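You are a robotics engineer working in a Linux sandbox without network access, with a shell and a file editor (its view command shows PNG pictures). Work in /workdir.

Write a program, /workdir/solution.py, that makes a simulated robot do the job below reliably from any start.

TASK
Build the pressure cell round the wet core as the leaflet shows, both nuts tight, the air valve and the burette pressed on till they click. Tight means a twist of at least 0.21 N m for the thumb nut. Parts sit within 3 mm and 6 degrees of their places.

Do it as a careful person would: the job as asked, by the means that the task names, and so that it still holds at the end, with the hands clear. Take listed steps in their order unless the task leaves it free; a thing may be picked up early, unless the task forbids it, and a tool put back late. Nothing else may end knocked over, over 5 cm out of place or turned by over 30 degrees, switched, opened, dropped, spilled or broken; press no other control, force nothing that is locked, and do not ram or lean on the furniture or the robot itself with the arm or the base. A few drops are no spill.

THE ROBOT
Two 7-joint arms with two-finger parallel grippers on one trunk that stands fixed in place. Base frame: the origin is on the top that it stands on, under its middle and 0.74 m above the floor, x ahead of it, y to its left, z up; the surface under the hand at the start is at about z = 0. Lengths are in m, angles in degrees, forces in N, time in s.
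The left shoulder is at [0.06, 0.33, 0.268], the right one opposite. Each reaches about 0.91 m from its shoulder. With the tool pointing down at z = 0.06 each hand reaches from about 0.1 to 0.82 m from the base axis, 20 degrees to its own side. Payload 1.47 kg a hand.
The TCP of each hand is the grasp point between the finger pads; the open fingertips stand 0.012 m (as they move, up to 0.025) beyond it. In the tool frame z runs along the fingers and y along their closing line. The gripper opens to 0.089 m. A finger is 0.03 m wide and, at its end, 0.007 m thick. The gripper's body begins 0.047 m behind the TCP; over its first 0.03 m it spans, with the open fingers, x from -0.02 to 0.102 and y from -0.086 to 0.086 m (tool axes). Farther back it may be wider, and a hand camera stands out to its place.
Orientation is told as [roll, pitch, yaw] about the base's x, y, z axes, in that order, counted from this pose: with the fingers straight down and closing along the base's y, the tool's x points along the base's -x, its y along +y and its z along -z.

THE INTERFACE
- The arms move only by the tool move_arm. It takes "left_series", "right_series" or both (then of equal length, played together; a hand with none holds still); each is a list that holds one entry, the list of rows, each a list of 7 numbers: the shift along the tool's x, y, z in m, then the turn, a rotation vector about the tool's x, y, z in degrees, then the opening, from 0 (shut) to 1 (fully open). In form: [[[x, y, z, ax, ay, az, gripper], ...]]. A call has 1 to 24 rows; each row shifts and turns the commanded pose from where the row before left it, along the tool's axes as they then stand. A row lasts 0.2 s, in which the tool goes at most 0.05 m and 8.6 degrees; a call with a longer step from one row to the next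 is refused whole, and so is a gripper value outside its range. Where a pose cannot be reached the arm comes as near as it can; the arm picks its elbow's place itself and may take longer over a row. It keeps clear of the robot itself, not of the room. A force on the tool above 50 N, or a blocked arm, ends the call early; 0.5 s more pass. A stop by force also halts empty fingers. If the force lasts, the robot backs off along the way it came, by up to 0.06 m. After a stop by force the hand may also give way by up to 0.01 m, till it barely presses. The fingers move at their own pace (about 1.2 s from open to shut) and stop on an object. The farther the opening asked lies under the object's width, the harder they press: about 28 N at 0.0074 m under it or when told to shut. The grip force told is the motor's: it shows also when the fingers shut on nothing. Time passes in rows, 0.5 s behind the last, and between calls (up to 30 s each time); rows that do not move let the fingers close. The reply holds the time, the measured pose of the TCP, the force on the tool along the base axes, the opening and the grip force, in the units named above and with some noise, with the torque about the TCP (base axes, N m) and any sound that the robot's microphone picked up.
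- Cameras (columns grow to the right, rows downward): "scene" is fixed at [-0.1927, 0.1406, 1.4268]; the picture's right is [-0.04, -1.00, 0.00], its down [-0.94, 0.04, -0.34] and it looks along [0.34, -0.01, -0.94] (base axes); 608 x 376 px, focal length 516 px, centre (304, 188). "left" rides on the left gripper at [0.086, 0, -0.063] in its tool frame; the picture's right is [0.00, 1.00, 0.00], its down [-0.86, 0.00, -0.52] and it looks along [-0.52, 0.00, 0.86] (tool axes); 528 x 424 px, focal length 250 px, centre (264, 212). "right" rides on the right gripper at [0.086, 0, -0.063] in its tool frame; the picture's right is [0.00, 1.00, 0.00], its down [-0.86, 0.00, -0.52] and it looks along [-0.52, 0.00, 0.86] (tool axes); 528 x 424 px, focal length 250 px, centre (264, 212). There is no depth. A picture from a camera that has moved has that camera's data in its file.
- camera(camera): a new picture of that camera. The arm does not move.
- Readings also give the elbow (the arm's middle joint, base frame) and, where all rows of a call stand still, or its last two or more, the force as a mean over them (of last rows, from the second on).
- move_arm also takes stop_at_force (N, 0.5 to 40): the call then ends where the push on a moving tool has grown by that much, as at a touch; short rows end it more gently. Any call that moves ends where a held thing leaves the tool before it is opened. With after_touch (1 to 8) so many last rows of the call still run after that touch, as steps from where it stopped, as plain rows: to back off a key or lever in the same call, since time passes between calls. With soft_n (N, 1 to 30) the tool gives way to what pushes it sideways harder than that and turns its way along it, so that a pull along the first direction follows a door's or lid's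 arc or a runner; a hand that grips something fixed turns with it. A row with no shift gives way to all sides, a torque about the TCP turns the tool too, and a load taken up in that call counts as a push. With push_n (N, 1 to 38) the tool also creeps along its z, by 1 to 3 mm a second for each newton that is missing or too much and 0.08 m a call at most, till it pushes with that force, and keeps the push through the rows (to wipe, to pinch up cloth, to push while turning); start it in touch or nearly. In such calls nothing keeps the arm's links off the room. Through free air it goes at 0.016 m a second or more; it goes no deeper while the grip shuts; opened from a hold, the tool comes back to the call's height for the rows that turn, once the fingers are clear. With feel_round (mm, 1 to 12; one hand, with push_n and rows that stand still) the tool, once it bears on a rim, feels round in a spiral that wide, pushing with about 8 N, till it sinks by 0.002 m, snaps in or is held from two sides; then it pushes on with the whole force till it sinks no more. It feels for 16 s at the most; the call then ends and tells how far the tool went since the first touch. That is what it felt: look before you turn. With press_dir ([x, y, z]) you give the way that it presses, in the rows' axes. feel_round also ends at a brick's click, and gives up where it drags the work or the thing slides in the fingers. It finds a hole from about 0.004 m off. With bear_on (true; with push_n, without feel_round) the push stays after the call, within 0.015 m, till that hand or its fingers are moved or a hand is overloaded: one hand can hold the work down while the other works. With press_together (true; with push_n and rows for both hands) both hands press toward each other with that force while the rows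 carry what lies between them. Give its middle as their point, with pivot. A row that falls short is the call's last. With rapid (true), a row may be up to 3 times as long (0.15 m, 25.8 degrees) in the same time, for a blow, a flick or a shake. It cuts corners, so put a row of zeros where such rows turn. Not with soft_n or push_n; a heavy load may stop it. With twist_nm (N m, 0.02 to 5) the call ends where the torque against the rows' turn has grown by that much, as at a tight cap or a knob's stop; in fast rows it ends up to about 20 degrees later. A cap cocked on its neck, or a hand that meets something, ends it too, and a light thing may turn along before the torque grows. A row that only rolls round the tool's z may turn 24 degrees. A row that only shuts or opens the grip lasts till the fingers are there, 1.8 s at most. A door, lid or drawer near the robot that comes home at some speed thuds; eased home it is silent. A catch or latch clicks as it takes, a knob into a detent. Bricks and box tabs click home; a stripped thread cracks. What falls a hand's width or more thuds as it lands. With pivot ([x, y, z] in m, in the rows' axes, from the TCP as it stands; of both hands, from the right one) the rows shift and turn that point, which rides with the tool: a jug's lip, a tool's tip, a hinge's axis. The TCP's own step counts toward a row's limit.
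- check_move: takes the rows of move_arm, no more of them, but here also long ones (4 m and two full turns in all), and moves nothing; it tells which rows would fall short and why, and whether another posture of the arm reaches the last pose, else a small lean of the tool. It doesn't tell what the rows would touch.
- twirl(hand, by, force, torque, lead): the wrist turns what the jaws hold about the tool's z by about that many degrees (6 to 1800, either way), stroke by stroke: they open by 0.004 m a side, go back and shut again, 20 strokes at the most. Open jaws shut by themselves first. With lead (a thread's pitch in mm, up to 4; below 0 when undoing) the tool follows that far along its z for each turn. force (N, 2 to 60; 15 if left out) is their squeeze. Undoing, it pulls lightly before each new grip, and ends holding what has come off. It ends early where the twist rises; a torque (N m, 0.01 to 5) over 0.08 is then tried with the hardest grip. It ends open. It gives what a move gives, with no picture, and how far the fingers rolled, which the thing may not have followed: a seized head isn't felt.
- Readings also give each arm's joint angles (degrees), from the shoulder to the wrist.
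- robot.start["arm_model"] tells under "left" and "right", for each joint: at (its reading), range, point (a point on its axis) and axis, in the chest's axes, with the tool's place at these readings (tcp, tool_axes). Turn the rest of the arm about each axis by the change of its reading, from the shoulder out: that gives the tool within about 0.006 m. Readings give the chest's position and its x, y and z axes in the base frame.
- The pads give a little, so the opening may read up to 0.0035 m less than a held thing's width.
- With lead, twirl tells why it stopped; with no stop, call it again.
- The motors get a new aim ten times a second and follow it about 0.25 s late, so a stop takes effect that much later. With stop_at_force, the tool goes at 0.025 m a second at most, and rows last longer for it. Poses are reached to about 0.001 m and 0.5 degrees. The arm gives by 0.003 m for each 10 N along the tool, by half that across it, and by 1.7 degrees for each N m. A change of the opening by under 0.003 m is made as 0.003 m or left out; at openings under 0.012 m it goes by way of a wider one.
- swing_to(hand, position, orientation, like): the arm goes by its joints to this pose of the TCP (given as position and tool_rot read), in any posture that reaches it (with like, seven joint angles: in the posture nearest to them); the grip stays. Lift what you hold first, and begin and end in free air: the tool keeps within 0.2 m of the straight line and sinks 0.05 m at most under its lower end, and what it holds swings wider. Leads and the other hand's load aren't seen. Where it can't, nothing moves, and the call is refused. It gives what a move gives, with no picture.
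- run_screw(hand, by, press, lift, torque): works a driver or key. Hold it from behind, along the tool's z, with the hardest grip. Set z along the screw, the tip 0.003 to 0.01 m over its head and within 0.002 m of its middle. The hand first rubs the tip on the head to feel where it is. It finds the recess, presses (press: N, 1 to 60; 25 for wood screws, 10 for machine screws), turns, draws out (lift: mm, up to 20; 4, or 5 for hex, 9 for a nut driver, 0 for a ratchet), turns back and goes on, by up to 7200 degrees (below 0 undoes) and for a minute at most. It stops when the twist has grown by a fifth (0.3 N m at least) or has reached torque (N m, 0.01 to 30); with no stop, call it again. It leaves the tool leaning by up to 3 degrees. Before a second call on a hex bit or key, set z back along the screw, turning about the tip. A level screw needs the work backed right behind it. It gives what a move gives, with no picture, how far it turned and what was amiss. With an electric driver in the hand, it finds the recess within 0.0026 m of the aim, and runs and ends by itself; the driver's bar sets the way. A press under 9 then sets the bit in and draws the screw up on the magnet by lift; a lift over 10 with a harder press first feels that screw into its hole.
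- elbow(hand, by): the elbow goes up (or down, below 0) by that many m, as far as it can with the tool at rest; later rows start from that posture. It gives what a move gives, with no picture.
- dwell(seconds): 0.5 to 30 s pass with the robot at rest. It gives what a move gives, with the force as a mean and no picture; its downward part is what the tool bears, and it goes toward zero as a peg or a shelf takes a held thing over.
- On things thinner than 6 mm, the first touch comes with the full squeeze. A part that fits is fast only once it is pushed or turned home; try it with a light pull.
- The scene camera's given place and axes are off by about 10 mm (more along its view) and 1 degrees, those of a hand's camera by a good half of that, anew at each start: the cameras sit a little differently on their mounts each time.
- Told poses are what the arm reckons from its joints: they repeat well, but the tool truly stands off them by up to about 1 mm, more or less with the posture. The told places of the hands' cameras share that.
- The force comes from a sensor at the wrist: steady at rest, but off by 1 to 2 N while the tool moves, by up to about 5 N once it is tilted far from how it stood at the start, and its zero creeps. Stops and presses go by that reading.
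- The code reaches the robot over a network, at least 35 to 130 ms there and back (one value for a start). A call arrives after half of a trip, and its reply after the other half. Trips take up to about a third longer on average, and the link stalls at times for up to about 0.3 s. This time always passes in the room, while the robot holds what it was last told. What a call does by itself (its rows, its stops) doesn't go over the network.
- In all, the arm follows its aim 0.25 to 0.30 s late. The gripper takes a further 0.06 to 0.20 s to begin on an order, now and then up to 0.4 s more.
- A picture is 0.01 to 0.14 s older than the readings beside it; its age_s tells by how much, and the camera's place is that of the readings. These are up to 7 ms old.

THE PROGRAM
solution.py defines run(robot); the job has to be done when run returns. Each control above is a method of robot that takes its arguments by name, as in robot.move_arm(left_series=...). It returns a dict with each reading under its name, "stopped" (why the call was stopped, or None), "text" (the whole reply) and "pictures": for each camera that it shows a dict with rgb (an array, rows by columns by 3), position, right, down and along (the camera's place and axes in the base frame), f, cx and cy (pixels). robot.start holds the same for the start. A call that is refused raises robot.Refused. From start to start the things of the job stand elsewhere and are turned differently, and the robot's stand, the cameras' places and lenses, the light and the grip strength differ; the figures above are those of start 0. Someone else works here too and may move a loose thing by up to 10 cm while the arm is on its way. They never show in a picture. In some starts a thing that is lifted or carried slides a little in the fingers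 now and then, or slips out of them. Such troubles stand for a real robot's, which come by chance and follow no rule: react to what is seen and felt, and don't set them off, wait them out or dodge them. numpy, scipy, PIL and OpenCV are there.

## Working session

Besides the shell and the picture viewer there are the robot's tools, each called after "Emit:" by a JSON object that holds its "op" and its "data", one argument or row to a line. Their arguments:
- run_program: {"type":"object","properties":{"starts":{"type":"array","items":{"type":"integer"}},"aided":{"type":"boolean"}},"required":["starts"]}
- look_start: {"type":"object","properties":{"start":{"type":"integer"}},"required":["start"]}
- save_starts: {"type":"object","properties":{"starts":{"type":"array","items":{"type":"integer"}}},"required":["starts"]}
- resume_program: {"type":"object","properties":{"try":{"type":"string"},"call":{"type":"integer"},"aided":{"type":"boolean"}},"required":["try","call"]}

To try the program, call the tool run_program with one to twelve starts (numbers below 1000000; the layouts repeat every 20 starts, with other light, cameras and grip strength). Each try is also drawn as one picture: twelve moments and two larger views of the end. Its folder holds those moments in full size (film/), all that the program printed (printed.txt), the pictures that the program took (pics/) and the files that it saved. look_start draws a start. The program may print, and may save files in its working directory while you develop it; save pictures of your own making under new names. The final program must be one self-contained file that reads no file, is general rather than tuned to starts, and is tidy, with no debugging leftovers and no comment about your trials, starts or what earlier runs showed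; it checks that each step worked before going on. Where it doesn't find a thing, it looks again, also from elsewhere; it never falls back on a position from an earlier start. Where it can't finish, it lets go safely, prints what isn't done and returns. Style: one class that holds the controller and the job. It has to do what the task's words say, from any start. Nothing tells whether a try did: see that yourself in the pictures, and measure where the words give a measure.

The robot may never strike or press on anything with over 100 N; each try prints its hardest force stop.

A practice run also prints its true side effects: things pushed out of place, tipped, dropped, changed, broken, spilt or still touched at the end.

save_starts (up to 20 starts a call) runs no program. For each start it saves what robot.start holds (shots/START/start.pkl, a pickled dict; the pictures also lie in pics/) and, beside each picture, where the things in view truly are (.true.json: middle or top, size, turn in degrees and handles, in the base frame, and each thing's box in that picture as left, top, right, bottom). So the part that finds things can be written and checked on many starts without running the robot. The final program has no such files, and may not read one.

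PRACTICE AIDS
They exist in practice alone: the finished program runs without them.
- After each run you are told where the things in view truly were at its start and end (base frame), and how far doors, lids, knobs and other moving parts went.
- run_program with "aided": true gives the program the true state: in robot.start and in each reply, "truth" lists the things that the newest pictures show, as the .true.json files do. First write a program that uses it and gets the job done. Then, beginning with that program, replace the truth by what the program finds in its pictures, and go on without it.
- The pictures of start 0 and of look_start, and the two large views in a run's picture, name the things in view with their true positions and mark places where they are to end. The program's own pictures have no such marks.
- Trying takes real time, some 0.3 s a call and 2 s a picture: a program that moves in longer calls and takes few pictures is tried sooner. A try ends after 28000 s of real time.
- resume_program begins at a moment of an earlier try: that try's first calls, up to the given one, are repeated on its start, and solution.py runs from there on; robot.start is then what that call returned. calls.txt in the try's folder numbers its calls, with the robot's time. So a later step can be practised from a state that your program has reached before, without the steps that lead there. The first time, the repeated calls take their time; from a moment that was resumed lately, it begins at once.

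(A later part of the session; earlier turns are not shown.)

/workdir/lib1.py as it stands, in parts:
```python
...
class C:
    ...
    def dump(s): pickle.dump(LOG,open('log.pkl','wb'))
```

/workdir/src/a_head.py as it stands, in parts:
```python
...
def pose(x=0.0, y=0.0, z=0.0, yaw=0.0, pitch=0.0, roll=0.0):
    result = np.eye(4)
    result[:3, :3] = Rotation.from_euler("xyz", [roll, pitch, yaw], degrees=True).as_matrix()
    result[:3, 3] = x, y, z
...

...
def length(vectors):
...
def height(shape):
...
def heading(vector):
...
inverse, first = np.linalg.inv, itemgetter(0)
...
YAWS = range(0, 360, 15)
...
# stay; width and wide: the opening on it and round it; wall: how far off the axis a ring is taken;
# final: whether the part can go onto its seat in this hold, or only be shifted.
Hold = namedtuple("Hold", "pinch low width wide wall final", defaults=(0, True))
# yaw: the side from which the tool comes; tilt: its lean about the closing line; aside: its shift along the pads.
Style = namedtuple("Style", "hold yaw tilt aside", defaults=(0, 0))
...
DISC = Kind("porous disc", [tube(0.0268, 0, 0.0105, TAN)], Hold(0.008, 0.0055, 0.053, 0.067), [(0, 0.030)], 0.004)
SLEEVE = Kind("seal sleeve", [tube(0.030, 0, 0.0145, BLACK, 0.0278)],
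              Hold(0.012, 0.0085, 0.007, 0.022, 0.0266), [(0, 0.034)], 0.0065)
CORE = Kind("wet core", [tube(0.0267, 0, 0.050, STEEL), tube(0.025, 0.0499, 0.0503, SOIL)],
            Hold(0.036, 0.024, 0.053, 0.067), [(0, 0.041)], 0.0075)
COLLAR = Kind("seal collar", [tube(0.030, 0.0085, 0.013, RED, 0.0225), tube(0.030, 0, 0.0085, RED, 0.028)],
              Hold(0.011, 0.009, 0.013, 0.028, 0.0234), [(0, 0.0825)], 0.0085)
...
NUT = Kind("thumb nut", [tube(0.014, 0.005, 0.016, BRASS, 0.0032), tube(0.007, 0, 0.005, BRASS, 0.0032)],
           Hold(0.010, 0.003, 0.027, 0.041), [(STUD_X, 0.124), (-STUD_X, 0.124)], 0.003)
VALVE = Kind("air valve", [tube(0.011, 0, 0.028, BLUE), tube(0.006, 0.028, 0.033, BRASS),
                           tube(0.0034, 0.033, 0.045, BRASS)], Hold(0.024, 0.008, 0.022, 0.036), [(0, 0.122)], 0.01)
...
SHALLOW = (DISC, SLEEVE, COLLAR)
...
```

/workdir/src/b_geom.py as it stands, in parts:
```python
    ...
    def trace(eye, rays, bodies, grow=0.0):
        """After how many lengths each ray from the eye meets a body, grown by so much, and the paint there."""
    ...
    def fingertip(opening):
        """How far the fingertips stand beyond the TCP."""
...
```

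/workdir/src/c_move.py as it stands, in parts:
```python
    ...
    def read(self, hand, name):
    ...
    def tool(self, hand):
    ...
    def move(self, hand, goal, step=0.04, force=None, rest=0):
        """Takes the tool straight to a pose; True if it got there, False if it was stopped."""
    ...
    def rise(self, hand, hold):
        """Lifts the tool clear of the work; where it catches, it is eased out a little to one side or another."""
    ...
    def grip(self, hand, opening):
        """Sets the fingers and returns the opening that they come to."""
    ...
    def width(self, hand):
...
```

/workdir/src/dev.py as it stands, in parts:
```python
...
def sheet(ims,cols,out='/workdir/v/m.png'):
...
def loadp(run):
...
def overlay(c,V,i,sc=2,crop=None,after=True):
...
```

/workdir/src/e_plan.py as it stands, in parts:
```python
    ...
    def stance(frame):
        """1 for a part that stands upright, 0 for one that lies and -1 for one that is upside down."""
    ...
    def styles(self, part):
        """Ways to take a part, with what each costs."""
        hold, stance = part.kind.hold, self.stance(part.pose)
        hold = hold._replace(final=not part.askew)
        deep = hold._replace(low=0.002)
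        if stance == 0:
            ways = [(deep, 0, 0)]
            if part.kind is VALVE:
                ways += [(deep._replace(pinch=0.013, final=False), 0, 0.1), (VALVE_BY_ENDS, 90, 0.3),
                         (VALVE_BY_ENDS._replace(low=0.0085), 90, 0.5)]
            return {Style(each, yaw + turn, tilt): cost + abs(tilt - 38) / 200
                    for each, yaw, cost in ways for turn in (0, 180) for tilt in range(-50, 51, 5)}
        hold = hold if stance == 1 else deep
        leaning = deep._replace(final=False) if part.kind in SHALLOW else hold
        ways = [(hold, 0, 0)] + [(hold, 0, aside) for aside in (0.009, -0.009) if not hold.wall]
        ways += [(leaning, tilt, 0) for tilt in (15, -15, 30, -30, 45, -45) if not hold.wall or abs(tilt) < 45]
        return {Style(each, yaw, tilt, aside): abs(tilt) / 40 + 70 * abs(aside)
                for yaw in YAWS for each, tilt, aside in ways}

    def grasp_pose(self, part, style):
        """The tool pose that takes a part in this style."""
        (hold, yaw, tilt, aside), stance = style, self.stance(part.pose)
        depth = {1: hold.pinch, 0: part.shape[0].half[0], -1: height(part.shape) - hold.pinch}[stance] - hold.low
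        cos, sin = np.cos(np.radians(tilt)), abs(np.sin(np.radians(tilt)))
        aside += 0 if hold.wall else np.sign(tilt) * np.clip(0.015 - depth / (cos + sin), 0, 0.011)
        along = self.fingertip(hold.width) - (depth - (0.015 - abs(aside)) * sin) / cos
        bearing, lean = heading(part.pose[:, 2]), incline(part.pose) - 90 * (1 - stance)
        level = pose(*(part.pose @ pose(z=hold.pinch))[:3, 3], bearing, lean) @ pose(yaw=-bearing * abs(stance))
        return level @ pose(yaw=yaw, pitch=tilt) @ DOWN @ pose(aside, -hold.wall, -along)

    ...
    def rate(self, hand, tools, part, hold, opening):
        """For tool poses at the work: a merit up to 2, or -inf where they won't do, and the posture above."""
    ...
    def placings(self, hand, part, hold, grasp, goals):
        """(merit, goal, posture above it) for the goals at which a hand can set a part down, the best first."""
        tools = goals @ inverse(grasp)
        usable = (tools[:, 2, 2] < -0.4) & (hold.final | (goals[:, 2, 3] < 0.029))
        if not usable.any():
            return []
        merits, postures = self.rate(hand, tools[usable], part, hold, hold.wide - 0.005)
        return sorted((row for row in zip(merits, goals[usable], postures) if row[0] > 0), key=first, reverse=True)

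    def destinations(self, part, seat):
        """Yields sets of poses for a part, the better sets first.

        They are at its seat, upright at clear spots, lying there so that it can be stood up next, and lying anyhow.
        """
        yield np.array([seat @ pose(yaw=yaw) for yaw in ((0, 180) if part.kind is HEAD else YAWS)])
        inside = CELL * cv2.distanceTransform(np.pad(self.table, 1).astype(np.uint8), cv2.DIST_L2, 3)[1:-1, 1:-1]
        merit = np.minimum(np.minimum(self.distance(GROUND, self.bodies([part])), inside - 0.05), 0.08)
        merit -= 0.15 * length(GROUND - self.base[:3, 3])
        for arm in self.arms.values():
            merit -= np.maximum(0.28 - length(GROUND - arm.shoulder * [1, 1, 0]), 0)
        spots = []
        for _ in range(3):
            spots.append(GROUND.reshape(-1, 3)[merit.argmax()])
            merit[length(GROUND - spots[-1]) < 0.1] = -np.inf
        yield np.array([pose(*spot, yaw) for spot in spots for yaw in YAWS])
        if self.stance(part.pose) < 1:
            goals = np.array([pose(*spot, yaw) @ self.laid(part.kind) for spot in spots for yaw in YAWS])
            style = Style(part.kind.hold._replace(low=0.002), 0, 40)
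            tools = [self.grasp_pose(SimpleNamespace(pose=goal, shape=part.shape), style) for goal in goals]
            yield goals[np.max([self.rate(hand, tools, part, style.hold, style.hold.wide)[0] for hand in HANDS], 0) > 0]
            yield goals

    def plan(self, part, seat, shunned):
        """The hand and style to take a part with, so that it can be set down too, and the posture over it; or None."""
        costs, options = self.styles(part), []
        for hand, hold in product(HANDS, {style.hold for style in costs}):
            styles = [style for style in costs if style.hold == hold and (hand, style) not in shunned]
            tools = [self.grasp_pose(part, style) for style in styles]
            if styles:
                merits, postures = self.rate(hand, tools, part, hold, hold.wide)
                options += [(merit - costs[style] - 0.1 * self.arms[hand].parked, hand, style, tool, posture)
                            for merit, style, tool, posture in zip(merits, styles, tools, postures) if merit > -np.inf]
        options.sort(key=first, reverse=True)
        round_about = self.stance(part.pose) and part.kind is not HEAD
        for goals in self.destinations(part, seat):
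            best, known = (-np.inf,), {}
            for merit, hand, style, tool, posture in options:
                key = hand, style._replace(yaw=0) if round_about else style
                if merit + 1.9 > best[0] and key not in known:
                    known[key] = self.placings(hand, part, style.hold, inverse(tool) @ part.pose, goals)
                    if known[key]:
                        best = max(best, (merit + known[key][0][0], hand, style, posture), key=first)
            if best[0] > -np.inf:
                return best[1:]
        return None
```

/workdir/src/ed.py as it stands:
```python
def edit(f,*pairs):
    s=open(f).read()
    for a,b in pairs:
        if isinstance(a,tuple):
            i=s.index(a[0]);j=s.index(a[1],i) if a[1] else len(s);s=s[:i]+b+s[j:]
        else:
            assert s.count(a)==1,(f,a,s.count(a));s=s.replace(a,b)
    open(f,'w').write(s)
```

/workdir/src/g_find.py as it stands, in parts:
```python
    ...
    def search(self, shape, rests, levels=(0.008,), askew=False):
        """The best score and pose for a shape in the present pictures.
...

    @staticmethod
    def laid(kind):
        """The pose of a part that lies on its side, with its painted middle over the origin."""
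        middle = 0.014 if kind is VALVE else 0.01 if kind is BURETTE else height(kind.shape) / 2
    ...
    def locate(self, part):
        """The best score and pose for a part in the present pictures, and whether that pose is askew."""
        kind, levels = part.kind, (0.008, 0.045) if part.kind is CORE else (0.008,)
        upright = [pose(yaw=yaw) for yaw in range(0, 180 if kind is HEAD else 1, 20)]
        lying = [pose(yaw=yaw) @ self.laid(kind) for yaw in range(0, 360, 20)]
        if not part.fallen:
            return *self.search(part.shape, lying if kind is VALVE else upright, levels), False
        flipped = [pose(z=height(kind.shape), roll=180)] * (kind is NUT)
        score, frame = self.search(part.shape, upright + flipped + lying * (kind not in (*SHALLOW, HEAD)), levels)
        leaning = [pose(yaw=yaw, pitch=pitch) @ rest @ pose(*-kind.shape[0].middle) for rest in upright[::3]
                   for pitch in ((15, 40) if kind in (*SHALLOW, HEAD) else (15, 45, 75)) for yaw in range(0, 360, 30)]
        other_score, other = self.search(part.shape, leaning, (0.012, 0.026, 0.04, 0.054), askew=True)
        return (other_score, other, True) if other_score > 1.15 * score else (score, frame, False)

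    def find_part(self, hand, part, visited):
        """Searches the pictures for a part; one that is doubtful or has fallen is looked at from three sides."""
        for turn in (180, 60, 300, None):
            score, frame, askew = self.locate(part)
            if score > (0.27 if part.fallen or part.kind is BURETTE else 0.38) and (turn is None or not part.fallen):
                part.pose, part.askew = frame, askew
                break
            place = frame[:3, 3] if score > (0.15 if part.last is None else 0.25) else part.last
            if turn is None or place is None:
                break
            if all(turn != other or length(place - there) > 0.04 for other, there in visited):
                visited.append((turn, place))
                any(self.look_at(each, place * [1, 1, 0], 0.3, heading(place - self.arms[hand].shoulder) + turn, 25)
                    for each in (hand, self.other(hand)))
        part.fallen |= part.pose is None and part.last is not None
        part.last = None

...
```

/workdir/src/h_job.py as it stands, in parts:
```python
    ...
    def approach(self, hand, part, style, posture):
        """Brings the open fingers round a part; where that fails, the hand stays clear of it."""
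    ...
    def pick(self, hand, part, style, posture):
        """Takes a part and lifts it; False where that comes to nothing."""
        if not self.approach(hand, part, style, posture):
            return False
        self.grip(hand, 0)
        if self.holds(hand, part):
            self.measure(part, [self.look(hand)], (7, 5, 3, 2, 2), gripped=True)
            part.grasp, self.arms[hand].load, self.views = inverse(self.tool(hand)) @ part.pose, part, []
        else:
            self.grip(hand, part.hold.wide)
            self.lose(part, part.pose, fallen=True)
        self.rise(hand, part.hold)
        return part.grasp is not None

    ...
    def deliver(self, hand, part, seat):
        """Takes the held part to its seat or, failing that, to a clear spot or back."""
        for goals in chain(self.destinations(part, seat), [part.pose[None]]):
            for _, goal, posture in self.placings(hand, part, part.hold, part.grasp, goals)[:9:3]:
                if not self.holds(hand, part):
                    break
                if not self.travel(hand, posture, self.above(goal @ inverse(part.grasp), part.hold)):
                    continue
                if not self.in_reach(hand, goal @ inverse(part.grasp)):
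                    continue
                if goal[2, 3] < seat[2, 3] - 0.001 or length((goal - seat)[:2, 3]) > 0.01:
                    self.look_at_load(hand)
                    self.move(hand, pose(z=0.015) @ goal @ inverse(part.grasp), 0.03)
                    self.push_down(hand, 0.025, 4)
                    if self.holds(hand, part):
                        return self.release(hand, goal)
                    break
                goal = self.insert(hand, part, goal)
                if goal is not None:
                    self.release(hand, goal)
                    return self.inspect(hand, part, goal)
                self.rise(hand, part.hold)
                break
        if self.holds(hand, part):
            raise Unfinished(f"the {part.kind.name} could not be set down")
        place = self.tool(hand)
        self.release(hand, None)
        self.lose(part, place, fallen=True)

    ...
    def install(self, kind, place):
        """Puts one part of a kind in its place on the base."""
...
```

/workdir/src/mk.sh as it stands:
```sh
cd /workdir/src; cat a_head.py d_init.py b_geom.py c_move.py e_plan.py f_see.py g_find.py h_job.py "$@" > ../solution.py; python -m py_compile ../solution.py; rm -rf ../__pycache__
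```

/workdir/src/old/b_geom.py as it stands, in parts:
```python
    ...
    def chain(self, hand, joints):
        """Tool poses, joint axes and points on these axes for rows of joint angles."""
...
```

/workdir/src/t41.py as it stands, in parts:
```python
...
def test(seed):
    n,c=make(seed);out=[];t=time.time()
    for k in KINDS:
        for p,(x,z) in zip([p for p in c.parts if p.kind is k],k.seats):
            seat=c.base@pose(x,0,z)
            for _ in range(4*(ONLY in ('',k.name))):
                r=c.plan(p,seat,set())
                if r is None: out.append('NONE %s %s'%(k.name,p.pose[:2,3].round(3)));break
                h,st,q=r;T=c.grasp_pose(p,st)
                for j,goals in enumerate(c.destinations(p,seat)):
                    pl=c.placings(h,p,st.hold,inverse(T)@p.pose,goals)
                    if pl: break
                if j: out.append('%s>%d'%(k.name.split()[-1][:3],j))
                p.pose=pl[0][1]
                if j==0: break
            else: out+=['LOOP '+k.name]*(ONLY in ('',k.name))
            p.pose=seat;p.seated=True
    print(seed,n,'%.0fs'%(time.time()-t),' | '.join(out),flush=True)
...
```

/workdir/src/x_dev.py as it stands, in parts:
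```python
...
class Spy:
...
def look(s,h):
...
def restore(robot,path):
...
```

```bash
cd /workdir/src; cp -r /workdir/src /workdir/src_bak_038 2>/dev/null; rm -f /workdir/src_bak_038/*.pkl; python - <<'E'
from ed import edit
edit('e_plan.py',
('''        hold, stance = part.kind.hold, self.stance(part.pose)
        hold = hold._replace(final=not part.askew)
''','''        hold, stance = part.kind.hold, self.stance(part.pose)
        if stance < 1 and part.kind in SHALLOW:
            return self.rim_styles(part)
        hold = hold._replace(final=not part.askew)
'''),
('''    def grasp_pose(self, part, style):
''','''    def rim_styles(self, part):
        """Ways to take a disc or ring across its rim, with the corners of the pads, to give it a quarter turn."""
        radius = part.shape[0].half[0]
        hold = Hold(height(part.shape) / 2, 0.002, 2 * radius - 0.001, 2 * radius + 0.014, final=False)
        tilts = {tilt: abs(abs(tilt) - 45) / 100 for tilt in (45, -45, 35, -35, 55, -55, 0)}
        if self.stance(part.pose):
            return {Style(hold, yaw, tilt): cost for tilt, cost in tilts.items() for yaw in YAWS}
        return {Style(hold._replace(low=radius - max(0.03 * np.sin(np.radians(abs(tilt))), 0.008)), yaw, tilt,
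                      -0.012 * np.sign(tilt)): cost for tilt, cost in tilts.items() for yaw in (0, 180)}

    def grasp_pose(self, part, style):
'''),
('''        aside += 0 if hold.wall else np.sign(tilt) * np.clip(0.015 - depth / (cos + sin), 0, 0.011)
        along = self.fingertip(hold.width) - (depth - (0.015 - abs(aside)) * sin) / cos
''','''        if not (aside or hold.wall):
            aside = np.sign(tilt) * np.clip(0.015 - depth / (cos + sin), 0, 0.011)
        along = self.fingertip(hold.width) - (depth - (0.015 - np.sign(tilt) * aside) * sin) / cos
'''),
('''    @staticmethod
    def above(tool, hold):
''','''    def grasp(self, tool, part):
        """A part's pose in the tool's frame. One that is upside down is spun so that it lies down under the tool."""
        result = inverse(tool) @ part.pose
        return result @ pose(yaw=heading(result[2])) if self.stance(part.pose) < 0 else result

    @staticmethod
    def above(tool, hold):
'''),
('''        tools = goals @ inverse(grasp)
''','''        tools = pose(z=0.003 if hold.wall else 0) @ goals @ inverse(grasp)
'''),
('''            style = Style(part.kind.hold._replace(low=0.002), 0, 40)
            tools = [self.grasp_pose(SimpleNamespace(pose=goal, shape=part.shape), style) for goal in goals]
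''','''            lying = [SimpleNamespace(**dict(vars(part), pose=goal)) for goal in goals]
            style = min(self.styles(lying[0]).items(), key=itemgetter(1))[0]
            tools = [self.grasp_pose(each, style) for each in lying]
'''),
('style.hold, inverse(tool) @ part.pose, goals)','style.hold, self.grasp(tool, part), goals)'))
edit('h_job.py',('= inverse(self.tool(hand)) @ part.pose, part, []','= self.grasp(self.tool(hand), part), part, []'))
edit('g_find.py',
(('        kind, levels = part.kind,','    def find_part('),'''        kind, levels = part.kind, (0.008, 0.045) if part.kind is CORE else (0.008,)
        upright = [pose(yaw=yaw) for yaw in range(0, 180 if kind is HEAD else 1, 20)]
        lying = [pose(yaw=yaw) @ self.laid(kind) for yaw in range(0, 360, 20)]
        if not part.fallen:
            return *self.search(part.shape, lying if kind is VALVE else upright, levels), False
        flipped = [pose(z=height(kind.shape), roll=180)] * (kind in (NUT, COLLAR))
        score, frame = self.search(part.shape, upright + flipped + lying * (kind is not HEAD), (*levels, 0.028))
        leaning = [pose(yaw=yaw, pitch=pitch) @ rest @ pose(*-kind.shape[0].middle) for rest in upright[::3]
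                   for pitch in ((15, 40) if kind is HEAD else (15, 45, 75)) for yaw in range(0, 360, 30)]
        other_score, other = self.search(part.shape, leaning, (0.012, 0.026, 0.04, 0.054), askew=True)
        return (other_score, other, True) if other_score > 1.15 * score else (score, frame, False)

'''))
E
cat > x_exp.py <<'E'
def run(robot):
    robot=Spy(robot);c=restore(robot,'/workdir/runs/041_start256/state84.pkl')
    try:
        p=[p for p in c.parts if p.kind is SLEEVE][0];seat=c.base@pose(0,0,0.034)
        for tilt in (0,45):
            p.pose=pose(*p.pose[:2,3],0.0145,roll=180)
            h='left';sts=[s for s in c.styles(p) if s.tilt==tilt];m,q=c.rate(h,[c.grasp_pose(p,s) for s in sts],p,sts[0].hold,sts[0].hold.wide);i=m.argmax()
            if not c.approach(h,p,sts[i],q[i]): break
            for o in (0.061,0.058,0.055,0.052,0.046,0.04,0.0):
                c.grip(h,o);print(tilt,o,c.width(h),c.read(h,'finger_force'));c.look(h)
            c.move(h,pose(z=0.02)@c.arms[h].aim,0.005);c.look(h);print(c.width(h));c.move(h,pose(z=-0.02)@c.arms[h].aim,0.005,force=4)
            c.grip(h,p.hold.wide);c.rise(h,p.hold);c.look(h)
    except Exception: traceback.print_exc()
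    pickle.dump(PICS,open('pics.pkl','wb'))
E
sh mk.sh x_dev.py x_exp.py
```

```text
(no output)
```

Emit:
{"op": "resume_program", "data": {
  "try": "041_start256",
  "call": 84
}}

```text
start 256: the program ran to its end; ended at 162 s after 33 calls; force stops 0; side effects: pc lower is still touched; picture: runs/042_start256/film.png
truly, at the start (base frame, m): seal sleeve middle [0.351, 0.389, 0.008], turned 86.0 degrees; wet core middle [0.315, 0.233, 0.025], turned 152.0 degrees; seal collar middle [0.112, 0.231, 0.007], turned 66.0 degrees; cell head middle [0.091, 0.087, 0.018], turned -82.0 degrees; spacer middle [0.02, 0.208, 0.005], turned -63.0 degrees; spacer middle [0.365, 0.086, 0.005], turned -94.0 degrees; air valve middle [0.277, 0.109, 0.011], turned 7.0 degrees; burette middle [0.234, -0.173, 0.064], turned 155.0 degrees; thumb nut middle [0.312, -0.002, 0.008], turned 169.0 degrees; thumb nut middle [0.091, -0.007, 0.008], turned 99.0 degrees; leaflet middle [0.521, 0.004, 0.133], turned -87.0 degrees
truly, at the end (base frame, m): porous disc middle [0.215, 0.12, 0.036], turned -167.0 degrees; seal sleeve middle [0.377, 0.431, 0.175], turned -74.0 degrees; wet core middle [0.315, 0.233, 0.025], turned 152.0 degrees; seal collar middle [0.112, 0.231, 0.007], turned 66.0 degrees; cell head middle [0.091, 0.087, 0.018], turned -82.0 degrees; spacer middle [0.02, 0.208, 0.005], turned -63.0 degrees; spacer middle [0.365, 0.086, 0.005], turned -94.0 degrees; air valve middle [0.277, 0.109, 0.011], turned 7.0 degrees; burette middle [0.234, -0.173, 0.064], turned 155.0 degrees; thumb nut middle [0.312, -0.002, 0.008], turned 169.0 degrees; thumb nut middle [0.091, -0.007, 0.008], turned 99.0 degrees; leaflet middle [0.521, 0.004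, 0.133], turned -87.0 degrees
0 0.061 0.0608 0.0
0 0.058 0.0579 0.3
0 0.055 0.055 0.9
0 0.052 0.0528 1.0
0 0.046 0.0461 0.6
0 0.04 0.0413 1.7
0 0.0 0.0275 27.2
0.0275
```

```bash
cd /workdir/src; cat ../runs/042_start256/trace.txt | cut -c1-220; python - <<'E'
from dev import *
c,V=loadp('042_start256')
sheet([cv2.resize(v.rgb[150:424,114:414],None,fx=1.2,fy=1.2) for v in V[:16]],4)
E
```

```text
 > approach (left,seal sleeve,S(w0.059,low0.002,330,0,0),[-12 -33   0 152   0  61 138]) t=130 #84 w=142
   measure (seal sleeve,(view0)) P[0.3506 0.3887 0.0145]/0 0.8142
   measure (seal sleeve,(view0,view1)) P[0.3508 0.3887 0.0145]/0 0.8914
   #91 move_arm {'stop_at_force': 8} [0.3508, 0.3884, 0.0233] [0.0, 0.0, -30.0] w 0.0736 F [0.1, 0.0, 0.1] M [0.01, 0.03, 0.01] {}
   measure (seal sleeve,(view1,view2)) P[0.3512 0.3886 0.0145]/0 0.6635
   #93 move_arm {'stop_at_force': 8} [0.3508, 0.3884, 0.0234] [0.0, -0.1, -30.0] w 0.0736 F [0.2, -0.1, 0.1] M [0.02, 0.04, 0.01] {}
 < approach True
 #104 move_arm {} [0.3514, 0.3887, 0.0242] [0.0, 0.0, -30.0] w 0.0413 F [0.0, -0.7, 0.5] M [0.03, 0.03, 0.01] {'stopped': 'stopped in row 1 (left hand): the held thing '}
 #110 move_arm {'stop_at_force': 4} [0.3515, 0.3886, 0.0254] [0.0, 0.0, -30.0] w 0.0275 F [0.5, -0.3, 0.3] M [0.03, 0.08, 0.0] {'stopped': 'stopped in row 4 (left hand): the force on th'}
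 > approach (left,seal sleeve,S(w0.059,low0.002,285,45,0),[ 18 -15   0 143 -37  82 138]) t=158 #113 w=194
   lose (seal sleeve,P[0.3512 0.3886 0.0145]/0) = None
 < approach False
```

View /workdir/v/m.png

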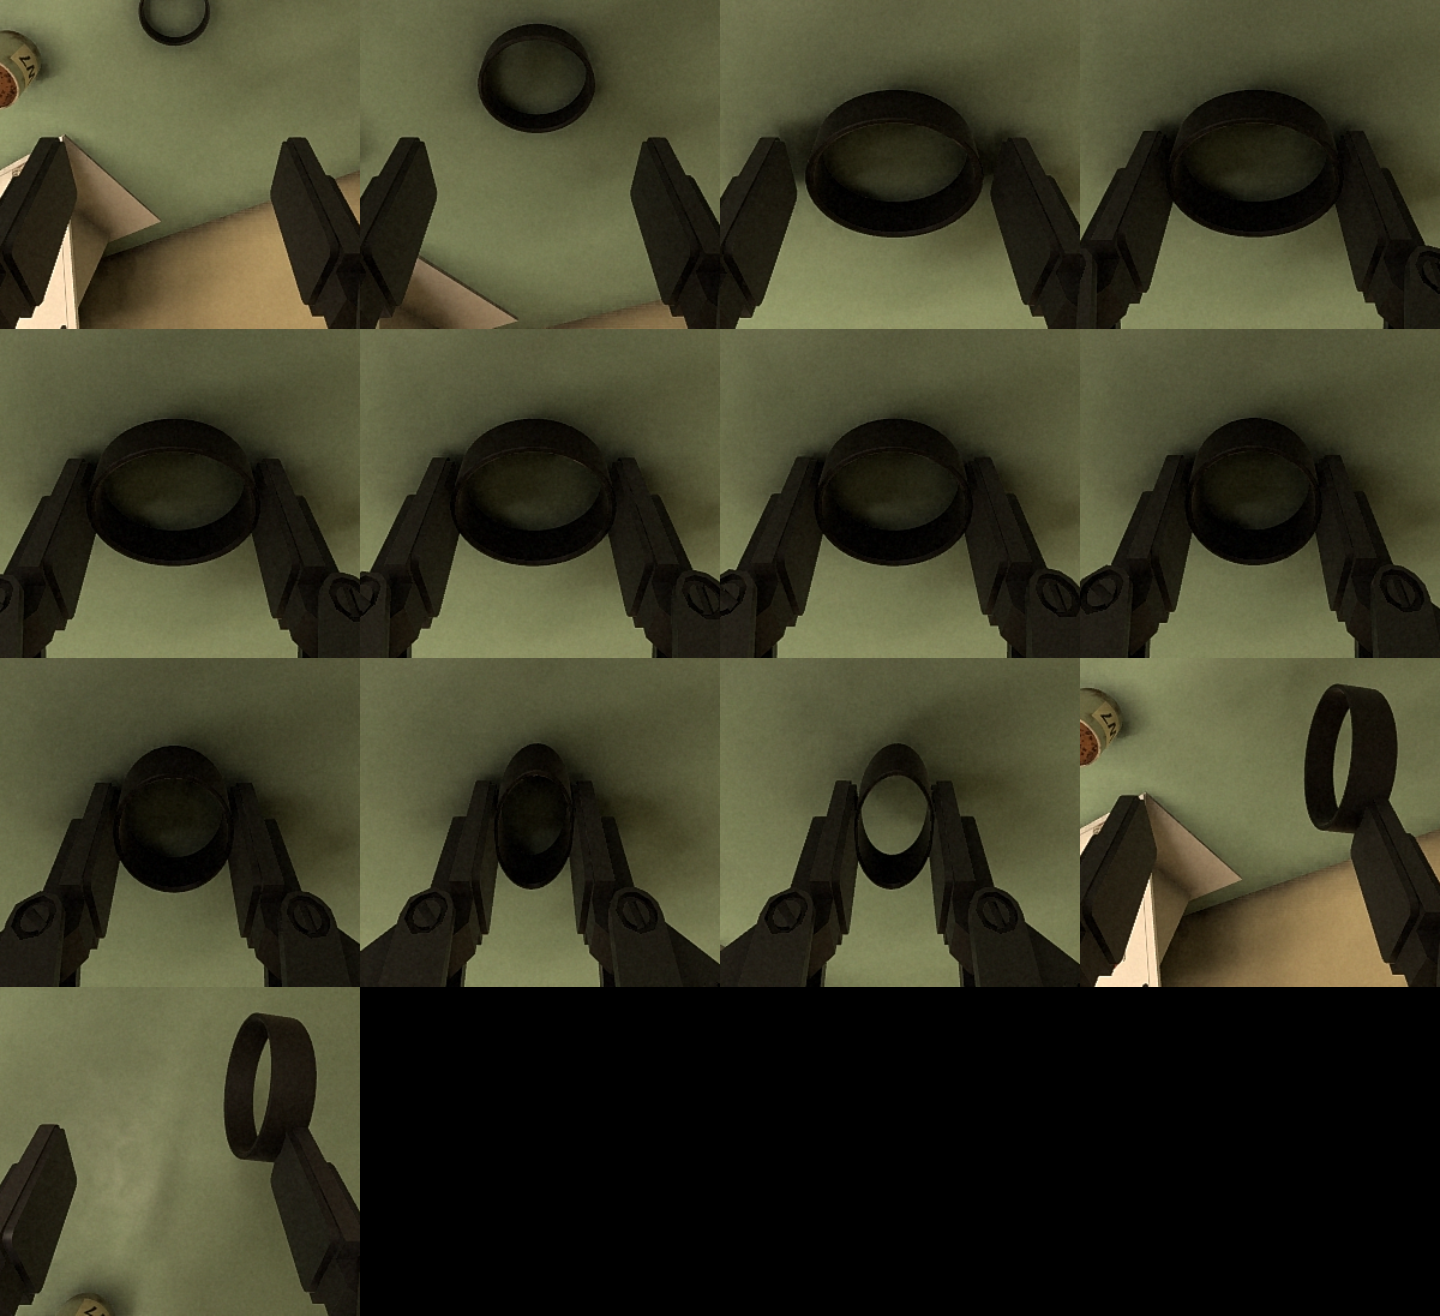

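```bash
cd /workdir/src; python - <<'E'
from ed import edit
edit('a_head.py',
('''# final: whether the part can go onto its seat in this hold, or only be shifted.
Hold = namedtuple("Hold", "pinch low width wide wall final", defaults=(0, True))''',
'''# final: whether the part can go onto its seat in this hold, or only be shifted; shut: the opening asked to grip.
Hold = namedtuple("Hold", "pinch low width wide wall final shut", defaults=(0, True, 0))'''))
edit('e_plan.py',
('''        hold = Hold(height(part.shape) / 2, 0.002, 2 * radius - 0.001, 2 * radius + 0.014, final=False)
''','''        hold = Hold(height(part.shape) / 2, 0.002, 0.053, 2 * radius + 0.014, 0, False, 0.05 * (part.kind is not DISC))
'''))
edit('h_job.py',('self.grip(hand, 0)','self.grip(hand, part.hold.shut)'))
E
cat > x_exp.py <<'E'
def run(robot):
    robot=Spy(robot);c=restore(robot,'/workdir/runs/041_start256/state84.pkl')
    try:
        p=[p for p in c.parts if p.kind is SLEEVE][0]
        p.pose=pose(*p.pose[:2,3],0.0145,roll=180)
        c.install(SLEEVE,pose(0,0,0.034))
    except Exception: traceback.print_exc()
    pickle.dump(PICS,open('pics.pkl','wb'))
E
sh mk.sh x_dev.py x_exp.py
```

```text
(no output)
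```

Emit:
{"op": "resume_program", "data": {
  "try": "041_start256",
  "call": 84
}}

```text
start 256: the program ran to its end; ended at 181 s after 30 calls; force stops 0; side effects: none; picture: runs/043_start256/film.png
truly, at the start (base frame, m): seal sleeve middle [0.351, 0.389, 0.008], turned 86.0 degrees; wet core middle [0.315, 0.233, 0.025], turned 152.0 degrees; seal collar middle [0.112, 0.231, 0.007], turned 66.0 degrees; cell head middle [0.091, 0.087, 0.018], turned -82.0 degrees; spacer middle [0.02, 0.208, 0.005], turned -63.0 degrees; spacer middle [0.365, 0.086, 0.005], turned -94.0 degrees; air valve middle [0.277, 0.109, 0.011], turned 7.0 degrees; burette middle [0.234, -0.173, 0.064], turned 155.0 degrees; thumb nut middle [0.312, -0.002, 0.008], turned 169.0 degrees; thumb nut middle [0.091, -0.007, 0.008], turned 99.0 degrees; leaflet middle [0.521, 0.004, 0.133], turned -87.0 degrees
truly, at the end (base frame, m): porous disc middle [0.215, 0.12, 0.036], turned -167.0 degrees; seal sleeve middle [0.215, 0.12, 0.042], turned 28.0 degrees; wet core middle [0.315, 0.233, 0.025], turned 152.0 degrees; seal collar middle [0.112, 0.231, 0.007], turned 66.0 degrees; cell head middle [0.091, 0.087, 0.018], turned -82.0 degrees; spacer middle [0.02, 0.208, 0.005], turned -63.0 degrees; spacer middle [0.365, 0.086, 0.005], turned -94.0 degrees; air valve middle [0.277, 0.109, 0.011], turned 7.0 degrees; burette middle [0.234, -0.173, 0.064], turned 155.0 degrees; thumb nut middle [0.312, -0.002, 0.008], turned 169.0 degrees; thumb nut middle [0.091, -0.007, 0.008], turned 99.0 degrees; leaflet middle [0.521, 0.004, 0.133], turned -87.0 degrees
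```

```bash
cd /workdir/src; cat ../runs/043_start256/trace.txt | grep -v "proud\|settle" | cut -c1-200 | head -90; python - <<'E'
from dev import *
c,V=loadp('043_start256')
sheet([overlay(c,V,i,0.68) for i in range(min(len(V),20))],4)
E
```

```text
 > install (seal sleeve,P[0.    0.    0.034]/0) t=130 #84 w=1
   > find_parts (left,(seal sleeve)) t=130 #84 w=1
   plan (seal sleeve,P[0.2149 0.1201 0.034 ]/0,0) = None
   lose (seal sleeve,P[0.3508 0.3902 0.0145]/0) = None
   > find_parts (left,(seal sleeve)) t=130 #84 w=2
     search ['seal sleeve'] 0 (0,None) 
     search ['seal sleeve'] 0 (0,None) askew
     search ['seal sleeve'] 1 (0.4506,P[0.351  0.3881 0.    ]/0) 
     search ['seal sleeve'] 1 (0.4592,P[ 0.3493  0.3877 -0.0039]/1) askew
     search ['seal sleeve'] 2 (0.5552,P[0.3507 0.3885 0.    ]/0) 
     search ['seal sleeve'] 2 (0.5485,P[0.3507 0.3885 0.0001]/1) askew
     search ['seal sleeve'] 3 (0.5686,P[0.3509 0.3885 0.    ]/0) 
     search ['seal sleeve'] 3 (0.5676,P[0.3509 0.3886 0.0001]/0) askew
   plan (seal sleeve,P[0.2149 0.1201 0.034 ]/0,0) = (left,S(150,0,0),[-15 -29   0 148   0  61 -45])
   > pick (left,seal sleeve,S(150,0,0),[-15 -29   0 148   0  61 -45]) t=148 #90 w=35
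     > approach (left,seal sleeve,S(150,0,0),[-15 -29   0 148   0  61 -45]) t=148 #90 w=35
       measure (seal sleeve,(view3)) P[0.3513 0.388  0.    ]/0 0.7733
       measure (seal sleeve,(view3,view4)) P[ 0.3509  0.3881 -0.    ]/0 0.8795
       #97 move_arm {'stop_at_force': 8} [0.3647, 0.4109, 0.0331] [0.3, 0.0, 150.0] w 0.0218 F [0.4, -0.1, -0.1] M [0.01, 0.07, 0.01] {}
       measure (seal sleeve,(view4,view5)) P[ 0.3506  0.3882 -0.    ]/0 0.8108
       #99 move_arm {'stop_at_force': 8} [0.3648, 0.411, 0.0334] [0.2, 0.0, 150.1] w 0.0218 F [0.1, -0.1, 0.0] M [0.0, 0.02, 0.0] {}
     < approach True
     measure (seal sleeve,(view6)) P[ 0.3501  0.3873 -0.    ]/0 0.6287
   < pick True
   > deliver (left,seal sleeve,P[0.2149 0.1201 0.034 ]/0) t=168 #102 w=61
     > insert (left,seal sleeve,P[0.2149 0.1201 0.034 ]/0) t=170 #104 w=67
       load view7 shift [-0.44  0.14  0.  ] turn [-0.  0. -0.]
       load view8 shift [ 0.8  -0.63 -0.57] turn [-0.  -1.3  0. ]
       base fit [-0.41 -0.32  0.76] 0.21 share 0.91
       #111 move_arm {'stop_at_force': 4} [0.2414, 0.1205, 0.0675] [0.4, 1.1, 90.1] w 0.0067 F [0.3, -0.3, 0.5] M [0.07, 0.08, 0.0] {'stopped': 'stopped in row 9 (left hand): the force on th'}
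     < insert P[0.2145 0.1198 0.0348]/0
     > release (left,P[0.2145 0.1198 0.0348]/0) t=179 #111 w=84
     > inspect (left,seal sleeve,P[0.2145 0.1198 0.0348]/0) t=181 #113 w=87
       match 0.35
       measure (seal sleeve,(view9)) P[0.2141 0.1195 0.0348]/0 0.6818
```

View /workdir/v/m.png

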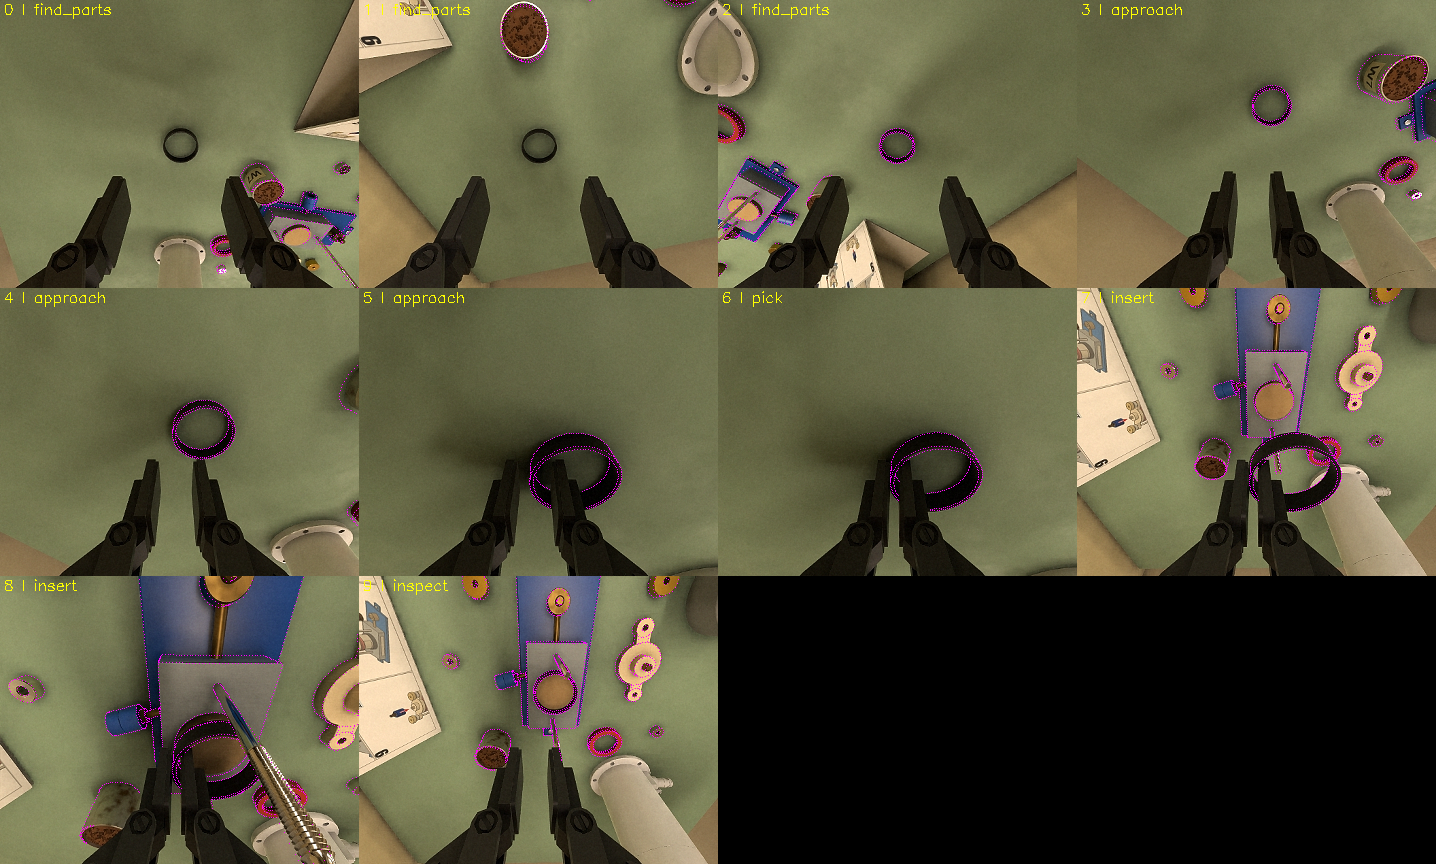

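```bash
cd /workdir/src; python - <<'E'
from ed import edit
edit('e_plan.py',
('''        usable = (tools[:, 2, 2] < -0.4) & (hold.final | (goals[:, 2, 3] < 0.029))
''','''        usable = tools[:, 2, 2] < -0.4
'''),
('''        for goals in self.destinations(part, seat):
''','''        for detour, goals in enumerate(self.destinations(part, seat)):
'''),
('if merit + 1.9 > best[0] and key not in known:','if (detour or style.hold.final) and merit + 1.9 > best[0] and key not in known:'))
edit('h_job.py',
('''        for goals in chain(self.destinations(part, seat), [part.pose[None]]):
            for _, goal, posture in self.placings(hand, part, part.hold, part.grasp, goals)[:9:3]:
''','''        for detour, goals in enumerate(chain(self.destinations(part, seat), [part.pose[None]])):
            ways = self.placings(hand, part, part.hold, part.grasp, goals) if detour or part.hold.final else []
            for _, goal, posture in ways[:9:3]:
'''),
('if goal[2, 3] < seat[2, 3] - 0.001 or length((goal - seat)[:2, 3]) > 0.01:','if detour:'))
edit('t41.py',("if pl: break","if pl and (j or st.hold.final): break"),("inverse(T)@p.pose","c.grasp(T,p)"))
E
cat > show.sh <<'E'
cd /workdir/src; R=$(ls -d ../runs/$1* | tail -1); cat $R/trace.txt | grep -v "proud\|settle" | cut -c1-200 | head -${4:-110}; python - <<F
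from dev import *
c,V=loadp('$(basename $R)')
sheet([overlay(c,V,i,0.68) for i in range(${2:-0},min(len(V),${3:-20}))],4)
F
E
sh mk.sh x_dev.py x_exp.py
```

```text
(no output)
```

Emit:
{"op": "resume_program", "data": {
  "try": "041_start256",
  "call": 84
}}

```text
start 256: the program ran to its end; ended at 226 s after 60 calls; force stops 0; side effects: none; picture: runs/044_start256/film.png
truly, at the start (base frame, m): seal sleeve middle [0.351, 0.389, 0.008], turned 86.0 degrees; wet core middle [0.315, 0.233, 0.025], turned 152.0 degrees; seal collar middle [0.112, 0.231, 0.007], turned 66.0 degrees; cell head middle [0.091, 0.087, 0.018], turned -82.0 degrees; spacer middle [0.02, 0.208, 0.005], turned -63.0 degrees; spacer middle [0.365, 0.086, 0.005], turned -94.0 degrees; air valve middle [0.277, 0.109, 0.011], turned 7.0 degrees; burette middle [0.234, -0.173, 0.064], turned 155.0 degrees; thumb nut middle [0.312, -0.002, 0.008], turned 169.0 degrees; thumb nut middle [0.091, -0.007, 0.008], turned 99.0 degrees; leaflet middle [0.521, 0.004, 0.133], turned -87.0 degrees
truly, at the end (base frame, m): porous disc middle [0.215, 0.12, 0.036], turned -167.0 degrees; seal sleeve middle [0.216, 0.119, 0.042], turned 169.0 degrees; wet core middle [0.315, 0.233, 0.025], turned 152.0 degrees; seal collar middle [0.112, 0.231, 0.007], turned 66.0 degrees; cell head middle [0.091, 0.087, 0.018], turned -82.0 degrees; spacer middle [0.02, 0.208, 0.005], turned -63.0 degrees; spacer middle [0.365, 0.086, 0.005], turned -94.0 degrees; air valve middle [0.277, 0.109, 0.011], turned 7.0 degrees; burette middle [0.234, -0.173, 0.064], turned 155.0 degrees; thumb nut middle [0.312, -0.002, 0.008], turned 169.0 degrees; thumb nut middle [0.091, -0.007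, 0.008], turned 99.0 degrees; leaflet middle [0.521, 0.004, 0.133], turned -87.0 degrees
```

```bash
sh /workdir/src/show.sh 044
```

```text
 > install (seal sleeve,P[0.    0.    0.034]/0) t=130 #84 w=1
   > find_parts (left,(seal sleeve)) t=130 #84 w=1
   plan (seal sleeve,P[0.2149 0.1201 0.034 ]/0,0) = (left,S(w0.053,low0.002,285,55,0),[ 22  -8   0 140 -41  89 144])
   > pick (left,seal sleeve,S(w0.053,low0.002,285,55,0),[ 22  -8   0 140 -41  89 144]) t=130 #84 w=2
     > approach (left,seal sleeve,S(w0.053,low0.002,285,55,0),[ 22  -8   0 140 -41  89 144]) t=130 #84 w=2
       measure (seal sleeve,(view0)) P[0.3512 0.3886 0.0145]/0 0.6753
       measure (seal sleeve,(view0,view1)) P[0.351  0.3884 0.0145]/0 0.864
       #91 move_arm {'stop_at_force': 8} [0.3536, 0.3793, 0.0272] [0.2, 54.9, -74.9] w 0.0736 F [-0.2, -0.3, 0.1] M [0.04, 0.03, -0.04] {}
       measure (seal sleeve,(view1,view2)) P[0.351  0.3886 0.0145]/0 0.7625
       #93 move_arm {'stop_at_force': 8} [0.3534, 0.3793, 0.0274] [0.1, 54.9, -74.9] w 0.0736 F [-0.1, -0.3, 0.3] M [0.01, 0.04, -0.02] {}
     < approach True
     measure (seal sleeve,(view3)) P[0.3511 0.3887 0.0145]/0 0.5765
   < pick True
   > deliver (left,seal sleeve,P[0.2149 0.1201 0.034 ]/0) t=145 #96 w=23
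     #97 swing_to  [0.3542, 0.3088, 0.2348] [-18.5, 2.9, -87.2] w 0.0496 F [0.2, -0.3, 0.0] M [0.03, 0.04, -0.05] {'heard': 'thud'}
     load view4 shift [5.32 0.08 2.33] turn [-0.   2.1 -0. ]
     #102 move_arm {'stop_at_force': 4} [0.3398, 0.3586, 0.0347] [-0.3, -37.1, -89.7] w 0.0496 F [0.2, -0.3, 0.2] M [0.03, 0.01, -0.03] {}
     > release (left,P[0.34   0.3473 0.03  ]/90) t=154 #102 w=37
   > find_parts (left,(seal sleeve)) t=157 #104 w=40
   plan (seal sleeve,P[0.2149 0.1201 0.034 ]/0,0) = (left,S(w0.053,low0.0127927,0,-35,0.012),[-30 -24   0 146  30  79  48])
   > pick (left,seal sleeve,S(w0.053,low0.0127927,0,-35,0.012),[-30 -24   0 146  30  79  48]) t=157 #104 w=41
     > approach (left,seal sleeve,S(w0.053,low0.0127927,0,-35,0.012),[-30 -24   0 146  30  79  48]) t=157 #104 w=41
       lose (seal sleeve,P[0.34   0.3473 0.03  ]/90) = None
     < approach False
   < pick False
   > find_parts (left,(seal sleeve)) t=161 #108 w=46
     search ['seal sleeve'] 1 (0.1227,P[-0.1529 -0.418   0.    ]/0) 
     search ['seal sleeve'] 1 (0.2564,P[-0.141  -0.4135 -0.0126]/58) askew
     FAILED look_at (left,arr,0.3,74.88,25)
     search ['seal sleeve'] 2 (0.07587,P[-0.1157 -0.3662  0.03  ]/90) 
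     search ['seal sleeve'] 2 (0.01109,P[0.4781 0.1108 0.0097]/36) askew
     search ['seal sleeve'] 3 (0.5509,P[0.3559 0.4001 0.    ]/0) 
     search ['seal sleeve'] 3 (0.564,P[0.358  0.4048 0.0016]/67) askew
     search ['seal sleeve'] 4 (0.557,P[0.356  0.3998 0.    ]/0) 
     search ['seal sleeve'] 4 (0.5714,P[0.3559 0.3998 0.0003]/0) askew
   plan (seal sleeve,P[0.2149 0.1201 0.034 ]/0,0) = (left,S(330,0,0),[ -9 -36   0 153   0  63 141])
   > pick (left,seal sleeve,S(330,0,0),[ -9 -36   0 153   0  63 141]) t=192 #120 w=96
     > approach (left,seal sleeve,S(330,0,0),[ -9 -36   0 153   0  63 141]) t=192 #120 w=96
       measure (seal sleeve,(view9)) P[ 0.3558  0.3994 -0.    ]/0 0.7965
       measure (seal sleeve,(view9,view10)) P[ 0.3561  0.3998 -0.    ]/0 0.8911
       #127 move_arm {'stop_at_force': 8} [0.3424, 0.3766, 0.0327] [-0.1, 0.0, -30.0] w 0.0218 F [0.5, -0.2, -0.5] M [0.02, 0.09, -0.01] {}
       measure (seal sleeve,(view10,view11)) P[ 0.3566  0.4    -0.    ]/0 0.75
       #129 move_arm {'stop_at_force': 8} [0.3432, 0.3771, 0.0331] [0.0, -0.1, -30.0] w 0.0218 F [0.1, -0.2, 0.0] M [0.03, 0.03, 0.0] {}
     < approach True
     measure (seal sleeve,(view12)) P[ 0.3569  0.4005 -0.    ]/0 0.7321
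   < pick True
   > deliver (left,seal sleeve,P[0.2149 0.1201 0.034 ]/0) t=211 #132 w=124
     > insert (left,seal sleeve,P[0.2149 0.1201 0.034 ]/0) t=215 #134 w=134
       load view13 shift [-0.07 -0.07  0.  ] turn [ 0. -0.  0.]
       load view14 shift [ 0.01 -0.02  0.  ] turn [ 0. -0. -0.]
       base fit [-0.38 -0.44  0.94] 0.20 share 0.91
       #141 move_arm {'stop_at_force': 4} [0.2418, 0.1193, 0.067] [-0.2, 0.0, 90.2] w 0.0061 F [0.2, 0.0, 0.3] M [0.0, 0.05, -0.01] {'stopped': 'stopped in row 9 (left hand): the force on th'}
     < insert P[0.2145 0.1197 0.0349]/0
     > release (left,P[0.2145 0.1197 0.0349]/0) t=223 #141 w=150
     > inspect (left,seal sleeve,P[0.2145 0.1197 0.0349]/0) t=226 #143 w=154
       match 0.36
       measure (seal sleeve,(view15)) P[0.2151 0.1185 0.0349]/0 0.7078
```

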